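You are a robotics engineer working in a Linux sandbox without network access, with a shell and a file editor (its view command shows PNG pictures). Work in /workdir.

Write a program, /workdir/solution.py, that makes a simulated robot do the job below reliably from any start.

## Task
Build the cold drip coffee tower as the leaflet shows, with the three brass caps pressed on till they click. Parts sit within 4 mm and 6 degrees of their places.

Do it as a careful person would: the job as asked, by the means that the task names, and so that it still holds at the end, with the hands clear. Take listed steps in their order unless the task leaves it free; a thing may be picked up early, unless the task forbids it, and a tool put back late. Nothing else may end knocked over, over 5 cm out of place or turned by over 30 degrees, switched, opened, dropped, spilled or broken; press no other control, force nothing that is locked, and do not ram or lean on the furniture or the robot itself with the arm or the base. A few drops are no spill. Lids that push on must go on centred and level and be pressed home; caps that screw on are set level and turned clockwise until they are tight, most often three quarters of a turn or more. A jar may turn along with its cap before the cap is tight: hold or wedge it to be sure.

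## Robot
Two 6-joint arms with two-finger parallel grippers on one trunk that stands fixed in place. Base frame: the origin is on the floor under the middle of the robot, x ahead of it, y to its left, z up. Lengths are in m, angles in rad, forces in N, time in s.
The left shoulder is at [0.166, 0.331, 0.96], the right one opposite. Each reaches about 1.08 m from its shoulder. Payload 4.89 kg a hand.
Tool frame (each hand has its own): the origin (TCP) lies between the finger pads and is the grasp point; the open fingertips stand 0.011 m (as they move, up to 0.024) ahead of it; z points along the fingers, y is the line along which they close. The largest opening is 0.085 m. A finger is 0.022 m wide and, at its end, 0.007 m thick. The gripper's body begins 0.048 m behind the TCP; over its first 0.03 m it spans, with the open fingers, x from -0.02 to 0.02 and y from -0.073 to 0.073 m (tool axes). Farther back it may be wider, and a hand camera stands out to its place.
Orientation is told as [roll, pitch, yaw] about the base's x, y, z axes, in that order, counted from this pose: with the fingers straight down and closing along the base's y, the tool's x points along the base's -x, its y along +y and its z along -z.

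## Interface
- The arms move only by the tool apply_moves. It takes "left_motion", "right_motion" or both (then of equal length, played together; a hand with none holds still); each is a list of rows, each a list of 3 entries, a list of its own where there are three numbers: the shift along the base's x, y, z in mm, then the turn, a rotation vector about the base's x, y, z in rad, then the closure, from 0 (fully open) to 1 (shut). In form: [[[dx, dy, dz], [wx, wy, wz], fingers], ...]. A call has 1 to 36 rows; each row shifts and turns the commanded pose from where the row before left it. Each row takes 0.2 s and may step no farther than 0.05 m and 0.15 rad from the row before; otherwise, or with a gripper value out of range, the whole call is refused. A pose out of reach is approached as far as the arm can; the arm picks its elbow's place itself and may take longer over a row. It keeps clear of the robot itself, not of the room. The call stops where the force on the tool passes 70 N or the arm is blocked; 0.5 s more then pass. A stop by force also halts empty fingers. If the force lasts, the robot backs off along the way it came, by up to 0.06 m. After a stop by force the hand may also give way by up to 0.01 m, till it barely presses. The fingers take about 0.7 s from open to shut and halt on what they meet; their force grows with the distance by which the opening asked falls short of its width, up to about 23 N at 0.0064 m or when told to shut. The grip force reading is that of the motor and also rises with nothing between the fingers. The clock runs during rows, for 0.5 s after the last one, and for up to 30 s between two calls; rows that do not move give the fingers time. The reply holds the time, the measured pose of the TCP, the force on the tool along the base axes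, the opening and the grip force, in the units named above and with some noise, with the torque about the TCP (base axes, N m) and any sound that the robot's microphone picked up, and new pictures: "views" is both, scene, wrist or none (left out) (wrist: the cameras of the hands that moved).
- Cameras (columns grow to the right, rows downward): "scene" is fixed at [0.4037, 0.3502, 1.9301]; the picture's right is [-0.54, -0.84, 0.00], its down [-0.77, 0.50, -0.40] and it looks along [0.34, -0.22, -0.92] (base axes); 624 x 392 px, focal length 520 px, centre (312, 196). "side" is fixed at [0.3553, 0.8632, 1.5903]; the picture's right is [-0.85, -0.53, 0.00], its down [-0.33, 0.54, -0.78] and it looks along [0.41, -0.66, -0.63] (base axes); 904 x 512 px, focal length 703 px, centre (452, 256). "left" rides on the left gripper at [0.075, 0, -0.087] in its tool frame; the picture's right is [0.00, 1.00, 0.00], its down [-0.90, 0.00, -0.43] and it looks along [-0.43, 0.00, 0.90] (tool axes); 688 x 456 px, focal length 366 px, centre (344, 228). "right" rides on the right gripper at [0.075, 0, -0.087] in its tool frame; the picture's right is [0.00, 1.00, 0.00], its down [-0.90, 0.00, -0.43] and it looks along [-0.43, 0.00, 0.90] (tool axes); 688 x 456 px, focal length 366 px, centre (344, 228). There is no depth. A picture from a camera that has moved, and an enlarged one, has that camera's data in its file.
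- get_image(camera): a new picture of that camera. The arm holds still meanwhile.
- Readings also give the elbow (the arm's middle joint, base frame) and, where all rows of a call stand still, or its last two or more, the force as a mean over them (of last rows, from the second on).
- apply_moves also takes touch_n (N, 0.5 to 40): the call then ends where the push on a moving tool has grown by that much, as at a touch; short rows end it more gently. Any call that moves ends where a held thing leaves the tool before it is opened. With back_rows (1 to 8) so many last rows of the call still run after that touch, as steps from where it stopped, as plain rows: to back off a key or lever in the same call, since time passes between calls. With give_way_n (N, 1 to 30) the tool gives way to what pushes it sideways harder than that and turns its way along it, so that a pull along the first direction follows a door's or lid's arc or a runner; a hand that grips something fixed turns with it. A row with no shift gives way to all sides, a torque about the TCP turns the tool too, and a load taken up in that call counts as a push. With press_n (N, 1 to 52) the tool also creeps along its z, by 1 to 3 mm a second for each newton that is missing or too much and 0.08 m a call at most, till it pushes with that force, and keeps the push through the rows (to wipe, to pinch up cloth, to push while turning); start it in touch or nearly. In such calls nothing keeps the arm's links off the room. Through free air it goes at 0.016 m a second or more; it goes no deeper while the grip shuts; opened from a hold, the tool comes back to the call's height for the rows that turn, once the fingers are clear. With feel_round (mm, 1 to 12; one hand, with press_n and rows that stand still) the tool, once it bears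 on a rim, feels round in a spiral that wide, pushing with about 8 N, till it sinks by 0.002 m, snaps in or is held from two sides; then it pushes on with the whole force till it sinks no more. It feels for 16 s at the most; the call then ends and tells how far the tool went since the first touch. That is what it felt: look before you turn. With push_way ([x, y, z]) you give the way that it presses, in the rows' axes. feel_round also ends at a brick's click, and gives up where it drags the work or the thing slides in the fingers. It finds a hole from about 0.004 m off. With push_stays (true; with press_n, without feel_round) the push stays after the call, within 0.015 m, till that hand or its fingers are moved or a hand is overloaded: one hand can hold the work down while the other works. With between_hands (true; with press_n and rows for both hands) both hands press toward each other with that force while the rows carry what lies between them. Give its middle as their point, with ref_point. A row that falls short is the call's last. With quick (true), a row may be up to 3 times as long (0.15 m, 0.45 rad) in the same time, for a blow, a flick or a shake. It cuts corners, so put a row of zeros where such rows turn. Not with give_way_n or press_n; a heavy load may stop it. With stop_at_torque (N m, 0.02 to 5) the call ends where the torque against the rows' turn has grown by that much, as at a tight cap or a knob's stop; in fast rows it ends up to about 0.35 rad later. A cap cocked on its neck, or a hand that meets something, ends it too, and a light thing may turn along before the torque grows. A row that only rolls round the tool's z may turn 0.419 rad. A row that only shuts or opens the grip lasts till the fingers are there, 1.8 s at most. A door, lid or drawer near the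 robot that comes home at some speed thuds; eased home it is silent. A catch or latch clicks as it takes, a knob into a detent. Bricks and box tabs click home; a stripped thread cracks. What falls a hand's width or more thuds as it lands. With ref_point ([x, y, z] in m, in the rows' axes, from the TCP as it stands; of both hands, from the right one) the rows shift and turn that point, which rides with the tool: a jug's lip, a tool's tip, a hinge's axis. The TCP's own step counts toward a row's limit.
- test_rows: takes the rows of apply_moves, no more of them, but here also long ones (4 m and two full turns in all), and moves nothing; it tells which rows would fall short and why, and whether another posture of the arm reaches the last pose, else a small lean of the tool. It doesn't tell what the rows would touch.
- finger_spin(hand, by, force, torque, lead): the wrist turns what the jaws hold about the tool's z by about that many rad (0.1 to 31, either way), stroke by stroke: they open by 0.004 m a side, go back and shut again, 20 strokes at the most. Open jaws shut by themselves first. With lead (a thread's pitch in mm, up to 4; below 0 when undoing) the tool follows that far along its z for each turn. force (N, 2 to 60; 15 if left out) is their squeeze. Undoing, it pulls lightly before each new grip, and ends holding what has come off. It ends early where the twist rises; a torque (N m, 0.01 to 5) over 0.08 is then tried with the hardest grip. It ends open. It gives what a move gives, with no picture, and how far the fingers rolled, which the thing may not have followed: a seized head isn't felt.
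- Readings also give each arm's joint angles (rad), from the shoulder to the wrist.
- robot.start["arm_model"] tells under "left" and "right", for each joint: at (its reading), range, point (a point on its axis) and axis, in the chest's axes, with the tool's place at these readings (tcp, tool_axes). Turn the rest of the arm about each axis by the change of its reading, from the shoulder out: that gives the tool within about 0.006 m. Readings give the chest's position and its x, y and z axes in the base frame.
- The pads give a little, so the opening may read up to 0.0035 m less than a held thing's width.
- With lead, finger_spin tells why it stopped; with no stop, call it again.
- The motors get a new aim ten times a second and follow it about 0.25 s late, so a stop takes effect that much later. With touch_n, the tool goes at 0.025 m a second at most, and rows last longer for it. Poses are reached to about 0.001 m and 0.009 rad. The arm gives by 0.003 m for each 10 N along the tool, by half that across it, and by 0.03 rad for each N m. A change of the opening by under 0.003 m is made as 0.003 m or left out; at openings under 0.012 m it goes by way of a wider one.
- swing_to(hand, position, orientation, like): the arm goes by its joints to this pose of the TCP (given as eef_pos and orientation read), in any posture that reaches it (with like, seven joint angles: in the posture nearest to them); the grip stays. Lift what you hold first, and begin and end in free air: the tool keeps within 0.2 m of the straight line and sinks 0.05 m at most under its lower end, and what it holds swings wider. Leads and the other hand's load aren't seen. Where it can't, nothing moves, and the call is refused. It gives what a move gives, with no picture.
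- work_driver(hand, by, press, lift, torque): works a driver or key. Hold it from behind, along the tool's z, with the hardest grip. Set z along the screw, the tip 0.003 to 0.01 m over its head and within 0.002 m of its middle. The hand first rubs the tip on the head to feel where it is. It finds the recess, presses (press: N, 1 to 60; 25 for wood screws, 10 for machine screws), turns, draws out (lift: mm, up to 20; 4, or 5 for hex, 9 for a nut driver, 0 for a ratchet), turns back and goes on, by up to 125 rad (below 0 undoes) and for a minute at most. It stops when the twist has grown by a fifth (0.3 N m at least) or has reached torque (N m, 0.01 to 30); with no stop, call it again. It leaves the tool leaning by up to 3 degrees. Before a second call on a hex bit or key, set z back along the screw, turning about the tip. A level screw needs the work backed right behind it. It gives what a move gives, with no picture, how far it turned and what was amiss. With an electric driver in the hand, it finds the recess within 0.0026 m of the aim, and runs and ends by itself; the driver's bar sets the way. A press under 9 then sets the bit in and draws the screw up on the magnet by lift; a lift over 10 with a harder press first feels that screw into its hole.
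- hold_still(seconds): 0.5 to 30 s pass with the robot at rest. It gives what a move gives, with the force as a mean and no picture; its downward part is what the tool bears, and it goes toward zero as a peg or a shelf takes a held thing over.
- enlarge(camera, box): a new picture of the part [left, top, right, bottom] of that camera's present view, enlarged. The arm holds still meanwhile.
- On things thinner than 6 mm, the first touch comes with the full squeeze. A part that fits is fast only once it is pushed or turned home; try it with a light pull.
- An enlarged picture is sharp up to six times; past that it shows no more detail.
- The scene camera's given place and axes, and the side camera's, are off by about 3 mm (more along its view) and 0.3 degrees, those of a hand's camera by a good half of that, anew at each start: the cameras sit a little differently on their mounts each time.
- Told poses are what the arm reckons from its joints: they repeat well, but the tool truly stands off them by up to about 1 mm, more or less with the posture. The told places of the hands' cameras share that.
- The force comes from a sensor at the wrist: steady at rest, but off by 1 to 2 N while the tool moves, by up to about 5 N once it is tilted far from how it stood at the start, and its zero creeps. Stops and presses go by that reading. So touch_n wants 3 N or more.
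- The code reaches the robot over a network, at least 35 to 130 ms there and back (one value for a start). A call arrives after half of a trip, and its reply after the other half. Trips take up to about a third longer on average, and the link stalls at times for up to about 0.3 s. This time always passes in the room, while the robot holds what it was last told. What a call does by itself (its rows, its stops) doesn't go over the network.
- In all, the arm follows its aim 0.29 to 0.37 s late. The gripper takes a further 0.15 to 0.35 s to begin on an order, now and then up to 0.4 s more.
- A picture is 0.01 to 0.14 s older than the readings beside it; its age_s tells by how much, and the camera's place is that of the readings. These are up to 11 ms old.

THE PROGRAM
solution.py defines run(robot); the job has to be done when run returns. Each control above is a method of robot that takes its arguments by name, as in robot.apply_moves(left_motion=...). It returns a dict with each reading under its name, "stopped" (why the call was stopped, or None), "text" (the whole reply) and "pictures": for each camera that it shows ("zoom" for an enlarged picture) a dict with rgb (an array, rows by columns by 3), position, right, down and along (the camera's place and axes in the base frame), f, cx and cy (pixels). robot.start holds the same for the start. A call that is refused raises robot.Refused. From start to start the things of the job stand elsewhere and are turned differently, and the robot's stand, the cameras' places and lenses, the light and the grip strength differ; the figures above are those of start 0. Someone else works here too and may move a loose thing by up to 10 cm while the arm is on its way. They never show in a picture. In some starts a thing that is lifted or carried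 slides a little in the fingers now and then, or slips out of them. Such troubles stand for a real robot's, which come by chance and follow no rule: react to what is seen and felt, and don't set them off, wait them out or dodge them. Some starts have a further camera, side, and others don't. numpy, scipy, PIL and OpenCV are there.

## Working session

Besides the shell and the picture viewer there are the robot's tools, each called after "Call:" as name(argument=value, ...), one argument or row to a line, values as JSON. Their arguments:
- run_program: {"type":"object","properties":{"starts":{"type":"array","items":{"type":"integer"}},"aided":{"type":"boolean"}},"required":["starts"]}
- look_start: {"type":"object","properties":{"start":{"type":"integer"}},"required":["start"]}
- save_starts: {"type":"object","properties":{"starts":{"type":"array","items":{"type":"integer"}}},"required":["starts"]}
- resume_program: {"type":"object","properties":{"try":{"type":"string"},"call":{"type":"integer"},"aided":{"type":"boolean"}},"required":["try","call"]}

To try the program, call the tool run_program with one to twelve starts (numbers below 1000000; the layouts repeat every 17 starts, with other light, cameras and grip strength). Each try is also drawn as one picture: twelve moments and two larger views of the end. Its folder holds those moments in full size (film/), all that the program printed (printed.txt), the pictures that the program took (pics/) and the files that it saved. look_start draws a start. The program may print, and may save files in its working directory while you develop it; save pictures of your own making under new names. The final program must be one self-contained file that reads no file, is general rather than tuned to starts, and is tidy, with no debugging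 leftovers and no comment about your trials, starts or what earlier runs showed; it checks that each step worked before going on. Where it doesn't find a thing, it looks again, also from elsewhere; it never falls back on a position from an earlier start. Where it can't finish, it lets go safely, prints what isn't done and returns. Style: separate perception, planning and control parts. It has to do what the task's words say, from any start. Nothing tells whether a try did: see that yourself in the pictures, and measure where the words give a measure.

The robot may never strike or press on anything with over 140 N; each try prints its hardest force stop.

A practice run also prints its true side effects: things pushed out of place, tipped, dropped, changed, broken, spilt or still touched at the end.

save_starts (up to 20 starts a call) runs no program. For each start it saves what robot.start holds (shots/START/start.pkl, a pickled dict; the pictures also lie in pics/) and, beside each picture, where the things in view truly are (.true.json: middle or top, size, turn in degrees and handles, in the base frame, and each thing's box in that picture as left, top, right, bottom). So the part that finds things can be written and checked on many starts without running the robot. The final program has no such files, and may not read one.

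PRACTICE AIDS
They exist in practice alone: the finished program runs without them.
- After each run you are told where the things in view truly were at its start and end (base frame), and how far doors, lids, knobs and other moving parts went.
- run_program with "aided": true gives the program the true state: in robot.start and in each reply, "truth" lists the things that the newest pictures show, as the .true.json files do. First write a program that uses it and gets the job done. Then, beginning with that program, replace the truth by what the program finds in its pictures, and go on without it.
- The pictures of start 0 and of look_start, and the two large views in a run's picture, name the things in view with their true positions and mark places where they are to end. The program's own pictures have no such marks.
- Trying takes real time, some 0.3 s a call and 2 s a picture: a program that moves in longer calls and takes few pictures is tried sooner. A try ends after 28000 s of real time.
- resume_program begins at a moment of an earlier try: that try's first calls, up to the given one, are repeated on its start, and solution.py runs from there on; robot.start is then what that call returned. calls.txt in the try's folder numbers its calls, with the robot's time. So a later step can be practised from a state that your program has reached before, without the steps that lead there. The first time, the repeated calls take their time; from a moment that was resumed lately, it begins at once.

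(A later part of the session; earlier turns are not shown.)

Call:
run_program(
  starts=[17,18,19,20,21,22,23,24,25,26,27,28],
)

```text
start 17: the program ran to its end; ended at 795 s after 246 calls; force stops 0; side effects: drip short on the floor; picture: runs/023_start17/film.png
truly, at the start (base frame, m): tower base middle [0.841, 0.058, 0.757], turned -89.0 degrees; long post middle [0.775, 0.49, 0.831], turned -90.0 degrees; short post middle [0.775, 0.43, 0.816], turned -90.0 degrees; long post middle [0.835, 0.49, 0.831], turned -90.0 degrees; short post middle [0.835, 0.43, 0.816], turned -90.0 degrees; long post middle [0.895, 0.49, 0.831], turned -90.0 degrees; short post middle [0.895, 0.43, 0.816], turned -90.0 degrees; tower plate middle [0.75, 0.27, 0.771], turned -90.0 degrees; tower plate middle [0.96, 0.27, 0.771], turned 90.0 degrees; carafe middle [0.671, -0.061, 0.781], turned 166.0 degrees; drip funnel middle [0.95, -0.35, 0.808], turned -90.0 degrees; coffee chamber middle [0.783, -0.164, 0.78], turned -28.0 degrees; filter sieve middle [0.869, -0.29, 0.771], turned -26.0 degrees; drip spreader middle [0.8, -0.412, 0.752], turned 67.0 degrees; water globe middle [0.95, -0.165, 0.833], turned -90.0 degrees; globe stopper middle [0.643, -0.325, 0.749], turned -101.0 degrees
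truly, at the end (base frame, m): tower base middle [0.841, 0.058, 0.757], turned -89.0 degrees; long post middle [0.914, 0.06, 0.841], turned -120.0 degrees; short post middle [0.691, 0.878, 0.012], turned 154.0 degrees; long post middle [0.777, -0.013, 0.841], turned -80.0 degrees; short post middle [0.835, 0.43, 0.816], turned -90.0 degrees; long post middle [0.774, 0.127, 0.841], turned -67.0 degrees; short post middle [0.895, 0.43, 0.816], turned -90.0 degrees; tower plate middle [0.842, 0.058, 0.901], turned -89.0 degrees; tower plate middle [0.96, 0.27, 0.771], turned 90.0 degrees; carafe middle [0.842, 0.058, 0.801], turned -179.0 degrees; drip funnel middle [0.842, 0.058, 0.836], turned -35.0 degrees; coffee chamber middle [0.842, 0.056, 0.902], turned -13.0 degrees; filter sieve middle [0.842, 0.055, 0.923], turned 10.0 degrees; drip spreader middle [0.841, 0.055, 0.96], turned 116.0 degrees; water globe middle [0.95, -0.165, 0.833], turned -90.0 degrees; globe stopper middle [0.643, -0.325, 0.749], turned -101.0 degrees
Setback: the tower isn't where it was
Setback: the short post isn't in its place
Giving up: not found: short post.  Not done: short post 2, short post 1, short post 0, upper plate, cap 2, cap 1, cap 0, globe, stopper, needle.
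built 9 t=795

start 18: the program ran to its end; ended at 758 s after 205 calls; force stops 0; side effects: none; picture: runs/023_start18/film.png
truly, at the start (base frame, m): tower base middle [0.841, 0.142, 0.757], turned -86.0 degrees; long post middle [0.775, 0.59, 0.831], turned -90.0 degrees; short post middle [0.775, 0.53, 0.816], turned -90.0 degrees; long post middle [0.835, 0.59, 0.831], turned -90.0 degrees; short post middle [0.835, 0.53, 0.816], turned -90.0 degrees; long post middle [0.895, 0.59, 0.831], turned -90.0 degrees; short post middle [0.895, 0.53, 0.816], turned -90.0 degrees; tower plate middle [0.75, 0.37, 0.771], turned -90.0 degrees; tower plate middle [0.96, 0.37, 0.771], turned 90.0 degrees; carafe middle [0.676, 0.117, 0.781], turned -4.0 degrees; drip funnel middle [0.95, -0.25, 0.808], turned -90.0 degrees; coffee chamber middle [0.753, -0.265, 0.78], turned -148.0 degrees; filter sieve middle [1.052, -0.258, 0.771], turned 86.0 degrees; drip spreader middle [0.824, -0.377, 0.752], turned -79.0 degrees; water globe middle [0.95, -0.065, 0.833], turned -90.0 degrees; globe stopper middle [0.763, -0.09, 0.749], turned -21.0 degrees
truly, at the end (base frame, m): tower base middle [0.841, 0.142, 0.757], turned -86.0 degrees; long post middle [0.914, 0.147, 0.841], turned -130.0 degrees; short post middle [0.775, 0.53, 0.816], turned -90.0 degrees; long post middle [0.78, 0.067, 0.841], turned -75.0 degrees; short post middle [0.835, 0.53, 0.816], turned -90.0 degrees; long post middle [0.77, 0.208, 0.841], turned -65.0 degrees; short post middle [0.895, 0.53, 0.816], turned -90.0 degrees; tower plate middle [0.842, 0.143, 0.901], turned -86.0 degrees; tower plate middle [0.96, 0.37, 0.771], turned 90.0 degrees; carafe middle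 [0.841, 0.142, 0.801], turned -4.0 degrees; drip funnel middle [0.841, 0.142, 0.836], turned -30.0 degrees; coffee chamber middle [0.842, 0.142, 0.902], turned -118.0 degrees; filter sieve middle [1.041, -0.314, 0.766], turned 41.0 degrees; drip spreader middle [0.824, -0.377, 0.752], turned -79.0 degrees; water globe middle [0.95, -0.065, 0.833], turned -90.0 degrees; globe stopper middle [0.763, -0.09, 0.749], turned -21.0 degrees
Setback: the right hand didn't arrive (stopped in row 5 (right hand): the held thing left the tool; the commanded pose is now the measured one)
Giving up: not found: sieve.  Not done: sieve, spreader, short post 2, short post 1, short post 0, upper plate, cap 2, cap 1, cap 0, globe, stopper, needle.
built 7 t=758

start 19: the program ran to its end; ended at 1165 s after 432 calls; force stops 0; side effects: none; picture: runs/023_start19/film.png
truly, at the start (base frame, m): tower base middle [0.812, 0.005, 0.757], turned -175.0 degrees; long post middle [0.775, 0.44, 0.831], turned -90.0 degrees; short post middle [0.775, 0.38, 0.816], turned -90.0 degrees; long post middle [0.835, 0.44, 0.831], turned -90.0 degrees; short post middle [0.835, 0.38, 0.816], turned -90.0 degrees; long post middle [0.895, 0.44, 0.831], turned -90.0 degrees; short post middle [0.895, 0.38, 0.816], turned -90.0 degrees; tower plate middle [0.75, 0.22, 0.771], turned -90.0 degrees; tower plate middle [0.96, 0.22, 0.771], turned 90.0 degrees; carafe middle [0.716, -0.236, 0.781], turned -109.0 degrees; drip funnel middle [0.95, -0.4, 0.808], turned -90.0 degrees; coffee chamber middle [0.849, -0.23, 0.78], turned -97.0 degrees; filter sieve middle [0.819, -0.488, 0.771], turned 169.0 degrees; drip spreader middle [0.851, -0.398, 0.752], turned 71.0 degrees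; water globe middle [0.95, -0.215, 0.833], turned -90.0 degrees; globe stopper middle [0.696, -0.479, 0.749], turned 76.0 degrees
truly, at the end (base frame, m): tower base middle [0.812, 0.005, 0.757], turned -175.0 degrees; long post middle [0.876, 0.077, 0.841], turned -105.0 degrees; short post middle [0.875, 0.077, 0.973], turned -120.0 degrees; long post middle [0.818, -0.068, 0.841], turned -57.0 degrees; short post middle [0.818, -0.067, 0.973], turned -116.0 degrees; long post middle [0.736, 0.064, 0.841], turned -81.0 degrees; short post middle [0.736, 0.064, 0.973], turned -110.0 degrees; tower plate middle [0.813, 0.004, 0.901], turned -175.0 degrees; tower plate middle [0.812, 0.006, 1.018], turned -174.0 degrees; carafe middle [0.812, 0.005, 0.801], turned -89.0 degrees; drip funnel middle [0.812, 0.004, 0.836], turned -40.0 degrees; coffee chamber middle [0.814, 0.004, 0.902], turned -59.0 degrees; drip spreader middle [0.815, 0.002, 0.959], turned 101.0 degrees; water globe middle [0.812, 0.006, 1.051], turned -70.0 degrees; globe stopper middle [0.813, 0.006, 1.113], turned 111.0 degrees; drip rod middle [0.812, 0.005, 1.081], turned -58.0 degrees
Setback: the right hand didn't arrive (stopped in row 6 (right hand): the held thing left the tool; the commanded pose is now the measured one)
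Setback: the left hand didn't arrive (stopped in row 6 (left hand): the held thing left the tool; the commanded pose is now the measured one)
built 19 t=1165

start 20: the program ran to its end; ended at 930 s after 350 calls; force stops 0; side effects: none; picture: runs/023_start20/film.png
truly, at the start (base frame, m): tower base middle [0.853, 0.081, 0.757], turned -90.0 degrees; long post middle [0.775, 0.54, 0.831], turned -90.0 degrees; short post middle [0.775, 0.48, 0.816], turned -90.0 degrees; long post middle [0.835, 0.54, 0.831], turned -90.0 degrees; short post middle [0.835, 0.48, 0.816], turned -90.0 degrees; long post middle [0.895, 0.54, 0.831], turned -90.0 degrees; short post middle [0.895, 0.48, 0.816], turned -90.0 degrees; tower plate middle [0.75, 0.32, 0.771], turned -90.0 degrees; tower plate middle [0.96, 0.32, 0.771], turned 90.0 degrees; carafe middle [0.675, 0.089, 0.781], turned 117.0 degrees; drip funnel middle [0.95, -0.3, 0.808], turned -90.0 degrees; coffee chamber middle [0.813, -0.408, 0.78], turned 86.0 degrees; filter sieve middle [0.714, -0.11, 0.771], turned -178.0 degrees; drip spreader middle [0.714, -0.409, 0.752], turned 60.0 degrees; water globe middle [0.95, -0.115, 0.833], turned -90.0 degrees; globe stopper middle [0.683, -0.321, 0.749], turned -81.0 degrees
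truly, at the end (base frame, m): tower base middle [0.853, 0.081, 0.757], turned -90.0 degrees; long post middle [0.925, 0.08, 0.841], turned -120.0 degrees; short post middle [0.925, 0.08, 0.973], turned -120.0 degrees; long post middle [0.787, 0.151, 0.841], turned -70.0 degrees; short post middle [0.787, 0.151, 0.973], turned -115.0 degrees; long post middle [0.786, 0.011, 0.841], turned -80.0 degrees; short post middle [0.786, 0.011, 0.973], turned -126.0 degrees; tower plate middle [0.853, 0.081, 0.901], turned -90.0 degrees; tower plate middle [0.852, 0.08, 1.018], turned -90.0 degrees; carafe middle [0.853, 0.081, 0.801], turned 117.0 degrees; drip funnel middle [0.853, 0.081, 0.836], turned -35.0 degrees; coffee chamber middle [0.853, 0.082, 0.902], turned 128.0 degrees; filter sieve middle [0.853, 0.083, 0.923], turned -163.0 degrees; drip spreader middle [0.853, 0.083, 0.959], turned 101.0 degrees; water globe middle [0.852, 0.082, 1.051], turned -75.0 degrees; globe stopper middle [0.853, 0.082, 1.113], turned -51.0 degrees
built 19 t=930

start 21: the program ran to its end; ended at 918 s after 348 calls; force stops 0; side effects: none; picture: runs/023_start21/film.png
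truly, at the start (base frame, m): tower base middle [0.886, 0.042, 0.757], turned 7.0 degrees; long post middle [0.775, 0.49, 0.831], turned -90.0 degrees; short post middle [0.775, 0.43, 0.816], turned -90.0 degrees; long post middle [0.835, 0.49, 0.831], turned -90.0 degrees; short post middle [0.835, 0.43, 0.816], turned -90.0 degrees; long post middle [0.895, 0.49, 0.831], turned -90.0 degrees; short post middle [0.895, 0.43, 0.816], turned -90.0 degrees; tower plate middle [0.75, 0.27, 0.771], turned -90.0 degrees; tower plate middle [0.96, 0.27, 0.771], turned 90.0 degrees; carafe middle [0.707, -0.193, 0.781], turned -23.0 degrees; drip funnel middle [0.95, -0.35, 0.808], turned -90.0 degrees; coffee chamber middle [0.95, -0.265, 0.801], turned -90.0 degrees; filter sieve middle [1.028, -0.441, 0.771], turned 91.0 degrees; drip spreader middle [0.835, -0.422, 0.752], turned 51.0 degrees; water globe middle [0.95, -0.165, 0.833], turned -90.0 degrees; globe stopper middle [0.81, -0.268, 0.749], turned -27.0 degrees
truly, at the end (base frame, m): tower base middle [0.886, 0.042, 0.757], turned 7.0 degrees; long post middle [0.963, -0.016, 0.841], turned -119.0 degrees; short post middle [0.963, -0.016, 0.973], turned -122.0 degrees; long post middle [0.878, 0.114, 0.841], turned -70.0 degrees; short post middle [0.878, 0.114, 0.973], turned -115.0 degrees; long post middle [0.825, -0.033, 0.841], turned -80.0 degrees; short post middle [0.825, -0.033, 0.973], turned -125.0 degrees; tower plate middle [0.887, 0.041, 0.901], turned 7.0 degrees; tower plate middle [0.886, 0.041, 1.018], turned 7.0 degrees; carafe middle [0.887, 0.042, 0.801], turned -8.0 degrees; drip funnel middle [0.887, 0.041, 0.836], turned -9.0 degrees; coffee chamber middle [0.888, 0.042,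 0.902], turned -100.0 degrees; filter sieve middle [0.888, 0.042, 0.923], turned 110.0 degrees; drip spreader middle [0.887, 0.042, 0.959], turned 91.0 degrees; water globe middle [0.886, 0.041, 1.051], turned -65.0 degrees; globe stopper middle [0.886, 0.042, 1.113], turned -3.0 degrees
built 19 t=918

start 22: the program ran to its end; ended at 971 s after 377 calls; force stops 0; side effects: none; picture: runs/023_start22/film.png
truly, at the start (base frame, m): tower base middle [0.88, 0.05, 0.757], turned -82.0 degrees; long post middle [0.775, 0.49, 0.831], turned -90.0 degrees; short post middle [0.775, 0.43, 0.816], turned -90.0 degrees; long post middle [0.835, 0.49, 0.831], turned -90.0 degrees; short post middle [0.835, 0.43, 0.816], turned -90.0 degrees; long post middle [0.895, 0.49, 0.831], turned -90.0 degrees; short post middle [0.895, 0.43, 0.816], turned -90.0 degrees; tower plate middle [0.75, 0.27, 0.771], turned -90.0 degrees; tower plate middle [0.96, 0.27, 0.771], turned 90.0 degrees; carafe middle [0.833, -0.134, 0.781], turned 49.0 degrees; drip funnel middle [0.95, -0.35, 0.808], turned -90.0 degrees; coffee chamber middle [0.95, -0.265, 0.801], turned -90.0 degrees; filter sieve middle [0.828, -0.258, 0.771], turned -88.0 degrees; drip spreader middle [1.024, -0.397, 0.752], turned 41.0 degrees; water globe middle [0.95, -0.165, 0.833], turned -90.0 degrees; globe stopper middle [0.684, -0.248, 0.749], turned -7.0 degrees
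truly, at the end (base frame, m): tower base middle [0.88, 0.05, 0.757], turned -82.0 degrees; long post middle [0.952, 0.06, 0.841], turned -105.0 degrees; short post middle [0.952, 0.06, 0.973], turned -119.0 degrees; long post middle [0.824, -0.028, 0.841], turned -80.0 degrees; short post middle [0.824, -0.028, 0.973], turned -125.0 degrees; long post middle [0.805, 0.11, 0.841], turned -75.0 degrees; short post middle [0.805, 0.11, 0.973], turned -120.0 degrees; tower plate middle [0.88, 0.05, 0.901], turned -82.0 degrees; tower plate middle [0.879, 0.051, 1.018], turned -82.0 degrees; carafe middle [0.88, 0.05, 0.801], turned 63.0 degrees; drip funnel middle [0.881, 0.05, 0.836], turned -11.0 degrees; coffee chamber middle [0.879, 0.05, 0.902], turned -100.0 degrees; filter sieve middle [0.88, 0.05, 0.923], turned -67.0 degrees; drip spreader middle [0.88, 0.051, 0.959], turned 87.0 degrees; water globe middle [0.88, 0.051, 1.051], turned -61.0 degrees; globe stopper middle [0.88, 0.05, 1.113], turned 22.0 degrees
built 19 t=971

start 23: the program ran to its end; ended at 989 s after 389 calls; force stops 0; side effects: none; picture: runs/023_start23/film.png
truly, at the start (base frame, m): tower base middle [0.849, -0.039, 0.757], turned -83.0 degrees; long post middle [0.775, 0.44, 0.831], turned -90.0 degrees; short post middle [0.775, 0.38, 0.816], turned -90.0 degrees; long post middle [0.835, 0.44, 0.831], turned -90.0 degrees; short post middle [0.835, 0.38, 0.816], turned -90.0 degrees; long post middle [0.895, 0.44, 0.831], turned -90.0 degrees; short post middle [0.895, 0.38, 0.816], turned -90.0 degrees; tower plate middle [0.75, 0.22, 0.771], turned -90.0 degrees; tower plate middle [0.96, 0.22, 0.771], turned 90.0 degrees; carafe middle [0.858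, -0.518, 0.781], turned 77.0 degrees; drip funnel middle [0.95, -0.4, 0.808], turned -90.0 degrees; coffee chamber middle [0.85, -0.402, 0.78], turned 24.0 degrees; filter sieve middle [0.752, -0.277, 0.771], turned -79.0 degrees; drip spreader middle [0.652, -0.226, 0.752], turned -166.0 degrees; water globe middle [0.95, -0.215, 0.833], turned -90.0 degrees; globe stopper middle [0.722, -0.386, 0.749], turned -155.0 degrees
truly, at the end (base frame, m): tower base middle [0.849, -0.039, 0.757], turned -83.0 degrees; long post middle [0.921, -0.031, 0.841], turned -126.0 degrees; short post middle [0.921, -0.031, 0.973], turned -125.0 degrees; long post middle [0.792, -0.117, 0.841], turned -90.0 degrees; short post middle [0.792, -0.117, 0.973], turned -120.0 degrees; long post middle [0.775, 0.022, 0.841], turned -80.0 degrees; short post middle [0.775, 0.023, 0.973], turned -110.0 degrees; tower plate middle [0.848, -0.039, 0.901], turned -83.0 degrees; tower plate middle [0.849, -0.04, 1.018], turned -83.0 degrees; carafe middle [0.85, -0.039, 0.801], turned 108.0 degrees; drip funnel middle [0.849, -0.039, 0.836], turned -45.0 degrees; coffee chamber middle [0.849, -0.039, 0.902], turned 55.0 degrees; filter sieve middle [0.85, -0.039, 0.923], turned -64.0 degrees; drip spreader middle [0.849, -0.039, 0.959], turned -150.0 degrees; water globe middle [0.849, -0.039, 1.051], turned -75.0 degrees; globe stopper middle [0.848, -0.039, 1.113], turned -120.0 degrees
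built 19 t=989

start 24: the program ran to its end; ended at 971 s after 385 calls; force stops 0; side effects: none; picture: runs/023_start24/film.png
truly, at the start (base frame, m): tower base middle [0.873, -0.066, 0.757], turned -75.0 degrees; long post middle [0.775, 0.39, 0.831], turned -90.0 degrees; short post middle [0.775, 0.33, 0.816], turned -90.0 degrees; long post middle [0.835, 0.39, 0.831], turned -90.0 degrees; short post middle [0.835, 0.33, 0.816], turned -90.0 degrees; long post middle [0.895, 0.39, 0.831], turned -90.0 degrees; short post middle [0.895, 0.33, 0.816], turned -90.0 degrees; tower plate middle [0.75, 0.17, 0.771], turned -90.0 degrees; tower plate middle [0.96, 0.17, 0.771], turned 90.0 degrees; carafe middle [0.839, -0.285, 0.781], turned -114.0 degrees; drip funnel middle [0.95, -0.45, 0.808], turned -90.0 degrees; coffee chamber middle [1.071, -0.444, 0.78], turned 18.0 degrees; filter sieve middle [0.831, -0.475, 0.771], turned 170.0 degrees; drip spreader middle [0.837, -0.569, 0.752], turned 35.0 degrees; water globe middle [0.95, -0.265, 0.833], turned -90.0 degrees; globe stopper middle [0.633, -0.365, 0.749], turned -141.0 degrees
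truly, at the end (base frame, m): tower base middle [0.873, -0.066, 0.757], turned -75.0 degrees; long post middle [0.944, -0.047, 0.841], turned -150.0 degrees; short post middle [0.944, -0.047, 0.973], turned -110.0 degrees; long post middle [0.828, -0.151, 0.841], turned -90.0 degrees; short post middle [0.828, -0.15, 0.973], turned -120.0 degrees; long post middle [0.791, -0.016, 0.841], turned -79.0 degrees; short post middle [0.79, -0.016, 0.973], turned -111.0 degrees; tower plate middle [0.873, -0.066, 0.901], turned -75.0 degrees; tower plate middle [0.873, -0.066, 1.018], turned -75.0 degrees; carafe middle [0.874, -0.067, 0.801], turned -99.0 degrees; drip funnel middle [0.875, -0.066, 0.836], turned -45.0 degrees; coffee chamber middle [0.873, -0.066, 0.902], turned 48.0 degrees; filter sieve middle [0.873, -0.067, 0.923], turned -159.0 degrees; drip spreader middle [0.873, -0.066, 0.959], turned 65.0 degrees; water globe middle [0.873, -0.065, 1.051], turned -75.0 degrees; globe stopper middle [0.873, -0.065, 1.113], turned -106.0 degrees
Setback: the left hand didn't arrive (stopped in row 6 (left hand): the held thing left the tool; the commanded pose is now the measured one)
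built 19 t=971

start 25: the program ran to its end; ended at 947 s after 373 calls; force stops 0; side effects: none; picture: runs/023_start25/film.png
truly, at the start (base frame, m): tower base middle [0.858, 0.055, 0.757], turned -97.0 degrees; long post middle [0.775, 0.49, 0.831], turned -90.0 degrees; short post middle [0.775, 0.43, 0.816], turned -90.0 degrees; long post middle [0.835, 0.49, 0.831], turned -90.0 degrees; short post middle [0.835, 0.43, 0.816], turned -90.0 degrees; long post middle [0.895, 0.49, 0.831], turned -90.0 degrees; short post middle [0.895, 0.43, 0.816], turned -90.0 degrees; tower plate middle [0.75, 0.27, 0.771], turned -90.0 degrees; tower plate middle [0.96, 0.27, 0.771], turned 90.0 degrees; carafe middle [0.806, -0.237, 0.781], turned -65.0 degrees; drip funnel middle [0.95, -0.35, 0.808], turned -90.0 degrees; coffee chamber middle [0.95, -0.265, 0.801], turned -90.0 degrees; filter sieve middle [0.931, -0.478, 0.771], turned -131.0 degrees; drip spreader middle [0.682, -0.307, 0.752], turned 56.0 degrees; water globe middle [0.95, -0.165, 0.833], turned -90.0 degrees; globe stopper middle [0.827, -0.364, 0.749], turned 142.0 degrees
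truly, at the end (base frame, m): tower base middle [0.858, 0.055, 0.757], turned -97.0 degrees; long post middle [0.931, 0.047, 0.841], turned -120.0 degrees; short post middle [0.931, 0.046, 0.973], turned -120.0 degrees; long post middle [0.801, 0.132, 0.841], turned -69.0 degrees; short post middle [0.801, 0.133, 0.973], turned -115.0 degrees; long post middle [0.785, -0.007, 0.841], turned -80.0 degrees; short post middle [0.785, -0.007, 0.973], turned -125.0 degrees; tower plate middle [0.859, 0.054, 0.901], turned -97.0 degrees; tower plate middle [0.859, 0.054, 1.018], turned -97.0 degrees; carafe middle [0.859, 0.056, 0.801], turned -45.0 degrees; drip funnel middle [0.858, 0.057, 0.836], turned -35.0 degrees; coffee chamber middle [0.858, 0.055, 0.902], turned -100.0 degrees; filter sieve middle [0.859, 0.055, 0.923], turned 176.0 degrees; drip spreader middle [0.859, 0.054, 0.959], turned 86.0 degrees; water globe middle [0.859, 0.054, 1.051], turned -85.0 degrees; globe stopper middle [0.859, 0.053, 1.113], turned 166.0 degrees
Setback: the right hand didn't arrive (stopped in row 5 (right hand): the held thing left the tool; the commanded pose is now the measured one)
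built 19 t=947

start 26: the program ran to its end; ended at 931 s after 358 calls; force stops 0; side effects: none; picture: runs/023_start26/film.png
truly, at the start (base frame, m): tower base middle [0.886, 0.029, 0.757], turned -155.0 degrees; long post middle [0.775, 0.49, 0.831], turned -90.0 degrees; short post middle [0.775, 0.43, 0.816], turned -90.0 degrees; long post middle [0.835, 0.49, 0.831], turned -90.0 degrees; short post middle [0.835, 0.43, 0.816], turned -90.0 degrees; long post middle [0.895, 0.49, 0.831], turned -90.0 degrees; short post middle [0.895, 0.43, 0.816], turned -90.0 degrees; tower plate middle [0.75, 0.27, 0.771], turned -90.0 degrees; tower plate middle [0.96, 0.27, 0.771], turned 90.0 degrees; carafe middle [0.67, 0.036, 0.781], turned 99.0 degrees; drip funnel middle [0.95, -0.35, 0.808], turned -90.0 degrees; coffee chamber middle [1.098, -0.43, 0.78], turned 31.0 degrees; filter sieve middle [0.809, -0.39, 0.771], turned -45.0 degrees; drip spreader middle [0.747, -0.163, 0.752], turned 124.0 degrees; water globe middle [0.95, -0.165, 0.833], turned -90.0 degrees; globe stopper middle [0.71, -0.322, 0.749], turned 151.0 degrees
truly, at the end (base frame, m): tower base middle [0.886, 0.029, 0.757], turned -155.0 degrees; long post middle [0.922, 0.119, 0.841], turned -85.0 degrees; short post middle [0.922, 0.119, 0.973], turned -115.0 degrees; long post middle [0.917, -0.037, 0.841], turned -40.0 degrees; short post middle [0.917, -0.037, 0.973], turned -125.0 degrees; long post middle [0.795, 0.059, 0.841], turned -75.0 degrees; short post middle [0.795, 0.059, 0.973], turned -121.0 degrees; tower plate middle [0.885, 0.03, 0.901], turned -155.0 degrees; tower plate middle [0.886, 0.029, 1.018], turned -155.0 degrees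; carafe middle [0.886, 0.03, 0.801], turned 99.0 degrees; drip funnel middle [0.886, 0.03, 0.836], turned -39.0 degrees; coffee chamber middle [0.885, 0.03, 0.902], turned 36.0 degrees; filter sieve middle [0.885, 0.029, 0.923], turned -16.0 degrees; drip spreader middle [0.886, 0.029, 0.959], turned 139.0 degrees; water globe middle [0.887, 0.029, 1.051], turned -80.0 degrees; globe stopper middle [0.887, 0.029, 1.113], turned -180.0 degrees
built 19 t=931

start 27: the program ran to its end; ended at 922 s after 390 calls; force stops 0; side effects: none; picture: runs/023_start27/film.png
truly, at the start (base frame, m): tower base middle [0.833, 0.019, 0.757], turned -90.0 degrees; long post middle [0.775, 0.49, 0.831], turned -90.0 degrees; short post middle [0.775, 0.43, 0.816], turned -90.0 degrees; long post middle [0.835, 0.49, 0.831], turned -90.0 degrees; short post middle [0.835, 0.43, 0.816], turned -90.0 degrees; long post middle [0.895, 0.49, 0.831], turned -90.0 degrees; short post middle [0.895, 0.43, 0.816], turned -90.0 degrees; tower plate middle [0.75, 0.27, 0.771], turned -90.0 degrees; tower plate middle [0.96, 0.27, 0.771], turned 90.0 degrees; carafe middle [0.787, -0.236, 0.781], turned 168.0 degrees; drip funnel middle [0.95, -0.35, 0.808], turned -90.0 degrees; coffee chamber middle [0.675, -0.239, 0.78], turned -6.0 degrees; filter sieve middle [0.782, -0.386, 0.771], turned 93.0 degrees; drip spreader middle [0.687, -0.376, 0.752], turned 137.0 degrees; water globe middle [0.95, -0.165, 0.833], turned -90.0 degrees; globe stopper middle [0.674, -0.048, 0.749], turned -47.0 degrees
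truly, at the end (base frame, m): tower base middle [0.833, 0.019, 0.757], turned -90.0 degrees; long post middle [0.906, 0.02, 0.841], turned -120.0 degrees; short post middle [0.906, 0.02, 0.973], turned -114.0 degrees; long post middle [0.767, -0.051, 0.841], turned -85.0 degrees; short post middle [0.767, -0.051, 0.973], turned -130.0 degrees; long post middle [0.767, 0.089, 0.841], turned -75.0 degrees; short post middle [0.767, 0.09, 0.973], turned -120.0 degrees; tower plate middle [0.834, 0.019, 0.901], turned -90.0 degrees; tower plate middle [0.833, 0.02, 1.018], turned -90.0 degrees; carafe middle [0.832, 0.019, 0.801], turned -172.0 degrees; drip funnel middle [0.832, 0.019, 0.836], turned -40.0 degrees; coffee chamber middle [0.834, 0.018, 0.902], turned 19.0 degrees; filter sieve middle [0.835, 0.018, 0.923], turned 126.0 degrees; drip spreader middle [0.836, 0.018, 0.959], turned 172.0 degrees; water globe middle [0.95, -0.165, 0.833], turned -90.0 degrees; globe stopper middle [0.674, -0.048, 0.749], turned -47.0 degrees
Setback: the cap isn't between the fingers
Setback: the cap doesn't go in
Giving up: too many setbacks.  Not done: cap 1, cap 0, globe, stopper, needle.
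built 14 t=922

start 28: the program ran to its end; ended at 795 s after 290 calls; force stops 0; side effects: none; picture: runs/023_start28/film.png
truly, at the start (base frame, m): tower base middle [0.835, 0.035, 0.757], turned -165.0 degrees; long post middle [0.775, 0.49, 0.831], turned -90.0 degrees; short post middle [0.775, 0.43, 0.816], turned -90.0 degrees; long post middle [0.835, 0.49, 0.831], turned -90.0 degrees; short post middle [0.835, 0.43, 0.816], turned -90.0 degrees; long post middle [0.895, 0.49, 0.831], turned -90.0 degrees; short post middle [0.895, 0.43, 0.816], turned -90.0 degrees; tower plate middle [0.75, 0.27, 0.771], turned -90.0 degrees; tower plate middle [0.96, 0.27, 0.771], turned 90.0 degrees; carafe middle [0.786, -0.153, 0.781], turned 160.0 degrees; drip funnel middle [0.95, -0.35, 0.808], turned -90.0 degrees; coffee chamber middle [0.681, -0.296, 0.78], turned -25.0 degrees; filter sieve middle [0.797, -0.32, 0.771], turned -89.0 degrees; drip spreader middle [0.848, -0.438, 0.752], turned 130.0 degrees; water globe middle [0.95, -0.165, 0.833], turned -90.0 degrees; globe stopper middle [0.713, -0.444, 0.749], turned -169.0 degrees
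truly, at the end (base frame, m): tower base middle [0.835, 0.035, 0.757], turned -165.0 degrees; long post middle [0.886, 0.116, 0.841], turned -100.0 degrees; short post middle [0.886, 0.116, 0.973], turned -115.0 degrees; long post middle [0.853, -0.036, 0.841], turned -122.0 degrees; short post middle [0.853, -0.036, 0.973], turned -124.0 degrees; long post middle [0.751, 0.081, 0.841], turned -75.0 degrees; short post middle [0.751, 0.081, 0.973], turned -120.0 degrees; tower plate middle [0.835, 0.035, 0.901], turned -165.0 degrees; tower plate middle [0.835, 0.035, 1.018], turned -165.0 degrees; carafe middle [0.835, 0.034, 0.801], turned 170.0 degrees; drip funnel middle [0.835, 0.034, 0.836], turned -39.0 degrees; coffee chamber middle [0.836, 0.034, 0.902], turned 0.0 degrees; filter sieve middle [0.835, 0.034, 0.923], turned -69.0 degrees; drip spreader middle [0.835, 0.034, 0.959], turned 165.0 degrees; water globe middle [0.95, -0.165, 0.833], turned -90.0 degrees; globe stopper middle [0.713, -0.444, 0.749], turned -169.0 degrees
Setback: no way to get at the cap
Setback: no way to get at the cap
Setback: no way to get at the cap
Setback: no way to get at the cap
Setback: no way to get at the cap
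Setback: no way to get at the cap
Setback: no way to get at the cap
Setback: no way to get at the cap
Setback: no way to get at the cap
Setback: no way to get at the cap
Giving up: too many setbacks.  Not done: cap 1, globe, stopper, needle.
built 15 t=796
```

```bash
cd /workdir; echo == 17; grep -n -B16 -A22 "tower isn't" runs/023_start17/log.txt | cut -c1-170; echo == 18; grep -n -B9 -A25 'left the tool' runs/023_start18/log.txt | cut -c1-170 | head -50
```

```text
== 17
132-      hand right19 spreader 1 d [ 0.1  0.  -0. ] w0.1 sup 0.73 n 83 lean 0.5 
133-      fit_bearers right19 sieve 5 d [0.2 0.1 0. ] w0.0 sup 0.67 n 329 lean 0.0 
134-      fit_bearers right19 sieve 1 d [0.1 0.1 0. ] w0.0 sup 0.77 n 140 lean 0.0 
135-    #180 t=463 {'touch_n': 5} | stopped in row 16 (right hand): touch {} F [-0.6, -1.5, -1.9] z 986.0
136-    lowered to -0.1 lateral [ 0.7 -0.4]
137-      verify right20 spreader 1 d [ 0.6 -0.4  0. ] w0.0 sup 0.71 n 121 lean 0.0 
138-STEP short post 2 #183 t=467 real=865 cpu=69
139-  plan short post [774.3 429.5 816. ] l45/h76/1.7
140-      pre c0.89 left42 short post 1 d [ 0.3 -0.1  0. ] w0.0 sup 0.79 n 0 lean 0.0 
141-      grasp left43 short post 1 d [0.5 0.3 0. ] w0.0 sup 0.73 n 152 lean 0.0 
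142-    shut #191 22.4 37.0
143-      fit_illusion left43 short post 1 d [ 0.4  0.1 -0.1] w0.0 sup 0.74 n 152 lean 0.0 
144-      hand left44 short post 1 d [-0.1  0.2 -0.5] w0.2 sup 0.73 n 112 lean 0.2 
145-      SLID left45 short post 1 d [-32.6   4.5 -29.6] w20.8 sup 0.32 n 103 lean 20.8 
146-      fit_bearers left45 spreader 7 d [ 0.  -1.9  0. ] w0.0 sup 0.09 n 89 lean 0.0 
147-      fit_bearers left45 long post 1 d [0. 0. 0.] w0.0 sup 0.00 n 0 lean 0.0 
148:  !! #195 the tower isn't where it was
149-      hand left46 short post 1 d [ 0.5 -0.5  0. ] w0.3 sup 0.24 n 117 lean 0.2 
150-    #200 t=514 {'touch_n': 5} | stopped in row 16 (left hand): touch {} F [1.3, -3.9, 1.1] z 862.6
151-    lowered to 3.9 lateral [0.8 0.2]
152-    #201 t=516 {'touch_n': 10} | stopped in row 7 (left hand): touch {} F [1.5, -3.8, -0.1] z 862.5
153-    lowered to 3.8 lateral [-0.8  0. ]
154-    #203 t=520 {} |  {'heard': 'thud, thud, thud'} F [1.8, -4.1, 0.2] z 903.2
155-      verify left47 short post 1 d [ 0.3 -1.5  0. ] w0.0 sup 0.06 n 196 lean 0.0 
156-  look [773.3 430.8 824.5] 30 ('left48', array([ 773.3,  503.9, 1030. ])) {}
157-      verify left48 short post 1 d [-0.   0.5  0. ] w0.0 sup 0.04 n 194 lean 0.0 
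158-  !! #207 the short post isn't in its place
159-  look [737.7 419.4 752. ] 35 ('left49', array([692.9, 495.9, 996.5])) {'short post': 1}
160-  look [930.7 398.7 752. ] 15 ('left50', array([841.5, 397.7, 995.9])) {'short post': 1}
161-  look [772. 574. 752.] 10 ('left51', array([727.6, 496.3, 996.5])) {'short post': 1}
162-  look [629.1 330.9 752. ] 11 ('left52', array([672.8, 252.6, 996.3])) {'short post': 1}
163-  look [ 780. -120.  752.] 37 ('right21', array([ 779.6, -210.1,  999. ])) {'short post': 1}
164-  look [ 960. -320.  752.] 37 ('right22', array([ 712.9, -321. ,  842.3])) {'short post': 1}
165-  look [ 680. -540.  752.] 37 ('right23', array([ 679.3, -630.4,  998.9])) {'short post': 1}
166-  look [1044.2   61.7  752. ] 24 ('left53', array([1042.9,  362.6,  859.5])) {'short post': 1}
167-  look [1055.8 -490.8  752. ] 24 ('right24', array([ 977.7, -445.7,  999.3])) {'short post': 1}
168-  look [1077.9 -205.3  752. ] 19 ('right25', array([ 946.6, -434.6,  935.6])) {'short post': 1}
169-  look [ 638.9 -222.2  752. ] 18 ('right26', array([ 684. , -300.5,  999.2])) {'short post': 1}
170-  look [1075.4  550.8  752. ] 13 ('left54', array([999.2, 507. , 997.2])) {'short post': 1}
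== 18
98-    lowered to -0.4 lateral [0.1 0.2]
99-      verify right20 chamber 1 d [-0.2 -0.5  0. ] w0.0 sup 0.80 n 207 lean 0.0 
100-STEP sieve #132 t=350 real=652 cpu=53
101-  plan sieve [1051.2 -259.1  771. ] r30/h71/3.8
102-      pre c0.89 right21 sieve 1 d [0.6 0.8 0. ] w0.0 sup 0.90 n 0 lean 0.0 
103-      grasp right22 sieve 1 d [-0.2  0.3  0. ] w0.0 sup 0.91 n 146 lean 0.0 
104-    shut #139 56.099999999999994 29.5
105-      fit_illusion right22 sieve 1 d [ 1.4 -0.  -1. ] w0.0 sup 0.91 n 149 lean 0.0 
106-      hand right23 sieve 1 d [-0.3 -0.2 -0.2] w0.3 sup 0.77 n 190 lean 0.3 
107:    #142 t=370 {} | stopped in row 5 (right hand): the held thing left the tool {} F [-0.3, -1.0, -0.6] z 896.0
108:  !! #142 the right hand didn't arrive (stopped in row 5 (right hand): the held thing left the tool; the commanded pose is now the measured one)
109-  look [838.6 135.6 762.3] 104 ('left27', array([634. , 254.4, 929.1])) {'sieve': 1}
110-      verify left27 base 1 d [0.5 0.4 0. ] w0.0 sup 0.77 n 131 lean 0.0 
111-  look [ 998.9 -241.1  752. ] 36 ('right24', array([ 752.5, -240.9,  842.6])) {'sieve': 1}
112-      sight sieve [1028.9 -305.2  765.4] lean 84 yaw -5 sup 0.54 col 0.82 ov 0.61 
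113-      sight sieve [ 984.1 -306.8  766.3] lean 84 yaw -27 sup 0.32 col 0.81 ov 0.65 
114-  look [1029.  -302.7  766.8] 55 ('right25', array([ 994.3, -243. ,  956.3])) {'sieve': 1}
115-      sight sieve [ 996.1 -302.1  766.3] lean 84 yaw -10 sup 0.42 col 0.65 ov 0.54 
116-      sight sieve [1093.6 -618.9  771. ] lean 0 yaw 0 sup 0.35 col 0.85 ov 0.72 
117-  look [ 996.4 -299.7  767.6] 55 ('right26', array([1029.6, -359.8,  957.1])) {'sieve': 1}
118-      sight sieve [ 973.6 -348.1  766.2] lean 84 yaw 163 sup 0.28 col 0.98 ov 0.70 
119-      sight sieve [ 979.3 -298.8  771. ] lean 0 yaw 0 sup 0.46 col 0.52 ov 0.67 
120-  look [ 977.9 -296.4  771. ] 55 ('right27', array([ 895.3, -154.1,  887.4])) {'sieve': 1}
121-  look [1084.3  -65.7  752. ] 14 ('left28', array([ 915.5,   33.5, 1004.6])) {'sieve': 1}
122-  look [1080.   -72.7  752. ] 11 ('left29', array([ 910.9,   27.2, 1003.9])) {'sieve': 1}
123-  look [866.3 -67.5 752. ] 16 ('left30', array([727.6,  13.5, 955.8])) {'sieve': 1}
124-  look [ 720. -380.  752.] 37 ('right28', array([ 675.9, -458.3,  998. ])) {'sieve': 1}
125-  look [680.   0. 752.] 37 ('left31', array([635.3,  78.7, 995.1])) {'sieve': 1}
126-  look [1040.  540.  752.] 37 ('left32', array([951.7, 541.7, 996.2])) {'sieve': 1}
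127-  look [680. 500. 752.] 37 ('left33', array([679.4, 412.4, 997.2])) {'sieve': 1}
128-  look [1076.7   66.7  752. ] 18 ('left34', array([ 905.5,  166.2, 1003.8])) {'sieve': 1}
129-  look [678.2 255.2 752. ] 33 ('left35', array([721.1, 332.4, 995.7])) {'sieve': 1}
130-  look [1075.6  -68.9  752. ] 9 None {'sieve': 1}
131-  look [ 740.  -557.6  752. ] 17 ('right29', array([ 695.8, -480.9,  998.1])) {'sieve': 1}
132-      sight sieve [594.  328.5 832.1] lean 84 yaw 160 sup 0.35 col 0.68 ov 0.62 
133-  look [593.3 326.1 833.4] 55 ('left36', array([ 532.9,  361.6, 1020.9])) {'sieve': 1}
```

```bash
cd /workdir; echo == 27; sed -n '/STEP cap/,$p' runs/023_start27/log.txt | cut -c1-170 | grep -v 'sight' | head -150
```

```text
== 27
STEP cap 2 #245 t=594 real=1049 cpu=65
  plan cap [ 648.2 -462.3  751. ] r68/h22/5.0
      pre c0.97 right26 cap 1 d [-0.6  0.2  0. ] w1.4 sup 0.60 n 0 lean 90.0 
      grasp right27 cap 1 d [-0.4 -0.3  0. ] w0.4 sup 0.10 n 90 lean 90.0 
  !! #252 the cap isn't between the fingers
  look [ 680. -480.  752.] 37 ('right28', array([ 678.5, -389.9,  996.3])) {'cap': 1}
STEP cap 2 #257 t=620 real=1085 cpu=68
  plan cap [700.9  98.9 751. ] l-68/h22/5.8
      pre c0.97 left58 cap 1 d [-0.7 -0.2  0. ] w1.7 sup 0.77 n 0 lean 90.0 
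      grasp left59 cap 1 d [ 0. -0.  0.] w1.4 sup 0.70 n 68 lean 90.0 
    shut #265 22.0 30.0
      fit_illusion left59 cap 1 d [ 0.9 -0.1 -0.6] w0.0 sup 0.73 n 68 lean 90.0 
      SLID left60 cap 1 d [-3.6  0.6  0.7] w9.6 sup 0.58 n 38 lean 80.2 
      hand left61 cap 1 d [ 0.4 -0.   0.3] w0.0 sup 0.55 n 38 lean 0.1 
      fit_bearers left61 plate 4 d [ 0.2 -0.1  0. ] w0.0 sup 0.69 n 54 lean 0.0 
      fit_bearers left61 short post 1 d [-0.1  0.1  0. ] w0.0 sup 0.55 n 25 lean 0.0 
    #274 t=671 {'touch_n': 5} | stopped in row 14 (left hand): touch {} F [1.1, -0.5, 2.1] z 1054.4
    lowered to 9.0 lateral [-0.4  0.2]
      hand left62 cap 1 d [ 0.2 -0.   0.2] w0.1 sup 0.73 n 38 lean 0.1 
      fit_bearers left62 plate 4 d [1.3 1.6 0. ] w0.0 sup 0.13 n 30 lean 0.0 
      fit_bearers left62 short post 1 d [0. 0. 0.] w0.0 sup 0.00 n 9 lean 0.0 
    #278 t=678 {'touch_n': 5} | stopped in row 13 (left hand): touch {} F [0.5, -0.8, 2.4] z 1054.6
    lowered to 9.2 lateral [-0.2  0.1]
      hand left63 cap 1 d [ 0.3 -0.1  0.2] w0.0 sup 0.74 n 38 lean 0.3 
      fit_bearers left63 plate 4 d [ 0.9 -1.3  0. ] w0.2 sup 0.68 n 37 lean 0.0 
      fit_bearers left63 short post 1 d [0. 0. 0.] w0.0 sup 0.00 n 8 lean 0.0 
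    #282 t=684 {'touch_n': 5} | stopped in row 7 (left hand): touch {} F [0.7, -1.3, 2.1] z 1064.7
    lowered to 19.2 lateral [-0.1 -0.5]
      hand left64 cap 1 d [ 0.4 -0.1  0.2] w0.0 sup 0.65 n 38 lean 0.2 
      fit_bearers left64 plate 4 d [ 0.9 -1.3  0. ] w0.2 sup 0.96 n 25 lean 0.0 
      fit_bearers left64 short post 1 d [0. 0. 0.] w0.0 sup 0.00 n 0 lean 0.0 
    #286 t=689 {'touch_n': 5} | stopped in row 8 (left hand): touch {} F [1.6, -1.1, 2.2] z 1062.7
    lowered to 17.3 lateral [-0.6  0.4]
      hand left65 cap 1 d [ 0.3 -0.1  0.2] w0.1 sup 0.68 n 38 lean 0.2 
      fit_bearers left65 plate 4 d [0.7 2.6 0. ] w0.1 sup 0.58 n 46 lean 0.0 
      fit_bearers left65 short post 1 d [-0.2  0.1  0. ] w0.0 sup 0.45 n 20 lean 0.0 
    #290 t=696 {'touch_n': 5} | stopped in row 14 (left hand): touch {} F [0.8, -0.9, 2.1] z 1054.1
    lowered to 8.7 lateral [-0.5  0.2]
    #291 t=698 {'touch_n': 10} | stopped in row 7 (left hand): touch {} F [1.1, -0.1, 2.9] z 1053.9
    lowered to 8.5 lateral [ 0.7 -0.5]
      hand left66 cap 1 d [ 0.2 -0.1  0.2] w0.1 sup 0.68 n 38 lean 0.2 
      fit_bearers left66 plate 4 d [ 1.1 -1.2  0. ] w0.2 sup 0.73 n 40 lean 0.0 
      fit_bearers left66 short post 1 d [-0.   0.4  0. ] w0.0 sup 0.30 n 15 lean 0.0 
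    #295 t=705 {'touch_n': 5} | stopped in row 13 (left hand): touch {} F [1.7, -0.6, 1.9] z 1054.2
    lowered to 8.7 lateral [ 0.3 -0.3]
    #296 t=707 {'touch_n': 10} | stopped in row 7 (left hand): touch {} F [1.4, -1.2, 2.4] z 1053.8
    lowered to 8.3 lateral [-0.4 -0. ]
      hand left67 cap 1 d [ 0.3 -0.   0.3] w0.0 sup 0.74 n 38 lean 0.1 
      fit_bearers left67 plate 4 d [ 1.  -0.8  0. ] w0.1 sup 0.70 n 39 lean 0.0 
      fit_bearers left67 short post 1 d [ 0.  -0.2  0. ] w0.0 sup 0.19 n 10 lean 0.0 
    #300 t=712 {'touch_n': 5} | stopped in row 6 (left hand): touch {} F [1.4, -0.4, 1.9] z 1064.7
    lowered to 19.3 lateral [-0.1 -0.6]
      hand left68 cap 1 d [ 0.3 -0.   0.3] w0.0 sup 0.76 n 38 lean 0.2 
      fit_bearers left68 plate 4 d [0.8 3.5 0. ] w0.2 sup 0.92 n 28 lean 0.0 
      fit_bearers left68 short post 1 d [0. 0. 0.] w0.0 sup 0.00 n 0 lean 0.0 
      hand left69 cap 1 d [ 0.3 -0.1  0.3] w0.1 sup 0.68 n 38 lean 0.3 
      fit_bearers left69 plate 4 d [ 1.7 -0.   0. ] w0.0 sup 0.70 n 66 lean 0.0 
      fit_bearers left69 short post 1 d [0.1 0.4 0. ] w0.0 sup 0.59 n 38 lean 0.0 
    #306 t=721 {'touch_n': 5} | stopped in row 8 (left hand): touch {} F [1.5, -1.2, 2.4] z 1062.6
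    lowered to 17.2 lateral [-0.3  0.3]
      hand left70 cap 1 d [ 0.3 -0.1  0.3] w0.1 sup 0.71 n 38 lean 0.3 
      fit_bearers left70 plate 4 d [ 1.5 -0.3  0. ] w0.0 sup 0.70 n 64 lean 0.0 
      fit_bearers left70 short post 1 d [-0.   0.2  0. ] w0.0 sup 0.60 n 36 lean 0.0 
      hand left71 cap 1 d [ 0.3 -0.   0.3] w0.0 sup 0.79 n 38 lean 0.3 
      fit_bearers left71 plate 4 d [0.9 3.6 0. ] w0.1 sup 0.81 n 27 lean 0.0 
      fit_bearers left71 short post 1 d [0. 0. 0.] w0.0 sup 0.00 n 0 lean 0.0 
    #312 t=730 {'touch_n': 5} | stopped in row 14 (left hand): touch {} F [1.6, -0.3, 1.9] z 1054.7
    lowered to 9.3 lateral [0.  0.1]
      hand left72 cap 1 d [ 0.3 -0.   0.3] w0.0 sup 0.71 n 38 lean 0.3 
      fit_bearers left72 plate 4 d [ 1.1 -0.5  0. ] w0.2 sup 1.00 n 26 lean 0.0 
      fit_bearers left72 short post 1 d [0. 0. 0.] w0.0 sup 0.00 n 0 lean 0.0 
      hand left73 cap 1 d [ 0.3 -0.1  0.3] w0.0 sup 0.71 n 38 lean 0.4 
      fit_bearers left73 plate 4 d [ 1.6 -0.2  0. ] w0.0 sup 0.77 n 56 lean 0.0 
      fit_bearers left73 short post 1 d [-0.1  0.1  0. ] w0.0 sup 0.64 n 29 lean 0.0 
    #318 t=739 {'touch_n': 5} | stopped in row 8 (left hand): touch {} F [0.5, -0.8, 2.1] z 1063.2
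    lowered to 17.8 lateral [-0.2  0.8]
      hand left74 cap 1 d [0.3 0.  0.3] w0.0 sup 0.63 n 38 lean 0.1 
      fit_bearers left74 plate 4 d [ 1.6 -0.5  0. ] w0.0 sup 0.75 n 58 lean 0.0 
      fit_bearers left74 short post 1 d [-0.1  0.1  0. ] w0.0 sup 0.64 n 30 lean 0.0 
      hand left75 cap 1 d [ 0.3 -0.1  0.2] w0.0 sup 0.76 n 38 lean 0.1 
      fit_bearers left75 plate 4 d [ 1.1 -0.4  0. ] w0.1 sup 0.86 n 34 lean 0.0 
      fit_bearers left75 short post 1 d [0. 0. 0.] w0.0 sup 0.00 n 0 lean 0.0 
    #324 t=746 {'touch_n': 5} | stopped in row 7 (left hand): touch {} F [1.4, -0.5, 1.6] z 1064.0
    lowered to 18.5 lateral [-0.2  0.1]
      hand left76 cap 1 d [ 0.3 -0.   0.3] w0.0 sup 0.76 n 38 lean 0.3 
      fit_bearers left76 plate 4 d [ 1.2 -0.9  0. ] w0.2 sup 0.88 n 33 lean 0.0 
      fit_bearers left76 short post 1 d [0. 0. 0.] w0.0 sup 0.00 n 0 lean 0.0 
      hand left77 cap 1 d [ 0.3 -0.1  0.2] w0.1 sup 0.62 n 38 lean 0.2 
      fit_bearers left77 plate 4 d [ 1.2 -0.3  0. ] w0.0 sup 0.73 n 55 lean 0.0 
      fit_bearers left77 short post 1 d [-0.2  0.4  0. ] w0.0 sup 0.65 n 28 lean 0.0 
    #330 t=754 {'touch_n': 5} | stopped in row 8 (left hand): touch {} F [0.9, -0.7, 2.7] z 1062.9
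    lowered to 17.5 lateral [-0.2  0.5]
  !! #331 the cap doesn't go in
      hand left78 cap 1 d [-0.4  0.  -0.5] w0.1 sup 0.72 n 38 lean 90.1 
    #337 t=778 {'touch_n': 5} | stopped in row 8 (left hand): touch {} F [0.4, -0.9, 0.9] z 767.9
    lowered to 2.4 lateral [ 0.5 -0.2]
      verify left79 cap 1 d [0.4 1.7 0. ] w0.8 sup 0.52 n 66 lean 90.0 
  look [832.4  14.1 762.3] 104 ('right29', array([ 691.6, -226.8,  956.5])) {}
      verify right29 base 1 d [-0.   0.3  0. ] w0.0 sup 0.61 n 128 lean 0.0 
STEP cap 2 #343 t=794 real=1547 cpu=84
  plan cap [ 660.4 -178.3  751. ] l68/h22/5.2
      pre c0.97 left80 cap 1 d [ 7.   0.2 -0. ] w0.5 sup 0.52 n 0 lean 90.0 
STEP cap 2 #346 t=807 real=1563 cpu=84
  plan cap [ 667.4 -178.2  751. ] l68/h22/5.2
      pre c0.97 left81 cap 1 d [ 0. -0.  0.] w0.2 sup 0.57 n 0 lean 90.0 
      grasp left82 cap 1 d [-0.4 -0.4  0. ] w0.3 sup 0.67 n 91 lean 90.0 
    shut #352 21.6 30.0
      fit_illusion left82 cap 1 d [-0.6 -0.  -2.5] w0.0 sup 0.73 n 91 lean 90.0 
      hand left83 cap 1 d [ 0.3 -0.  -0.3] w0.1 sup 0.66 n 68 lean 90.1 
      hand left84 cap 1 d [ 0.1 -0.1 -0.3] w0.0 sup 0.64 n 69 lean 0.2 
      fit_bearers left84 plate 4 d [ 0.6 -1.5  0. ] w0.0 sup 0.76 n 115 lean 0.0 
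      fit_bearers left84 short post 1 d [-0.1 -0.1  0. ] w0.0 sup 0.66 n 32 lean 0.0 
    #359 t=842 {'touch_n': 5} | stopped in row 19 (left hand): touch {} F [1.4, 1.5, 2.9] z 1046.6
    lowered to 1.2 lateral [-0.4  0.9]
    #360 t=846 {'touch_n': 18} | stopped in row 19 (left hand): touch {'heard': 'snap'} F [-0.1, 0.8, 2.5] z 1044.7
      verify left85 cap 1 d [ 0.6 -0.7  0. ] w0.0 sup 0.68 n 69 lean 0.0 
STEP cap 1 #363 t=851 real=1681 cpu=88
  plan cap [ 707.5 -472.7  752.9] r92/h14/5.9
      pre c0.95 right30 cap 1 d [-0.7 -2.2  0. ] w18.5 sup 0.37 n 0 lean 143.0 
STEP cap 1 #367 t=863 real=1695 cpu=89
  plan cap [ 706.9 -474.9  752.9] r92/h14/6.0
      pre c0.85 right31 cap 1 d [-0.4  0.1  0. ] w11.2 sup 0.40 n 0 lean 143.0 
STEP cap 1 #369 t=866 real=1701 cpu=90
  plan cap [ 706.5 -474.8  752.9] r92/h14/5.9
      pre c0.87 right32 cap 1 d [0.5 0.  0. ] w17.6 sup 0.40 n 0 lean 143.0 
STEP cap 1 #371 t=869 real=1707 cpu=91
  plan cap [ 707.  -474.8  752.9] r92/h14/6.1
      pre c0.87 right33 cap 1 d [-0.3  0.1 -0. ] w12.4 sup 0.37 n 0 lean 143.0 
STEP cap 1 #373 t=877 real=1722 cpu=96
  plan cap [ 706.7 -474.7  752.9] r92/h14/5.9
      pre c0.84 right34 cap 1 d [ 0.5 -0.   0. ] w11.6 sup 0.33 n 0 lean 143.0 
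STEP cap 1 #375 t=881 real=1727 cpu=97
  plan cap [ 707.1 -474.7  752.9] r92/h14/6.0
      pre c0.90 right35 cap 1 d [-0.8  0.3 -0. ] w12.1 sup 0.41 n 0 lean 143.0 
STEP cap 1 #377 t=889 real=1742 cpu=102
  plan cap [ 706.4 -474.5  752.9] r92/h14/5.9
      pre c0.90 right36 cap 1 d [0.5 0.  0. ] w11.5 sup 0.35 n 0 lean 143.0 
STEP cap 1 #379 t=892 real=1747 cpu=103
  plan cap [ 706.9 -474.5  752.9] r92/h14/6.0
      pre c0.90 right37 cap 1 d [-0.1 -0.   0. ] w11.9 sup 0.40 n 0 lean 143.0 
STEP cap 1 #381 t=900 real=1762 cpu=108
  plan cap [ 706.7 -474.5  752.9] r92/h14/5.9
      pre c0.82 right38 cap 1 d [ 0.2 -0.2  0. ] w11.6 sup 0.34 n 0 lean 143.0 
STEP cap 1 #383 t=903 real=1768 cpu=109
  plan cap [ 707.  -474.7  752.9] r92/h14/6.0
      pre c0.90 right39 cap 1 d [-0.4 -0.   0. ] w11.9 sup 0.40 n 0 lean 143.0 
STEP cap 1 #385 t=911 real=1784 cpu=115
  plan cap [ 706.6 -474.7  752.9] r92/h14/5.9
      pre c0.90 right40 cap 1 d [-0.2  0.3 -0. ] w11.6 sup 0.34 n 0 lean 143.0 
STEP cap 1 #387 t=914 real=1790 cpu=116
```

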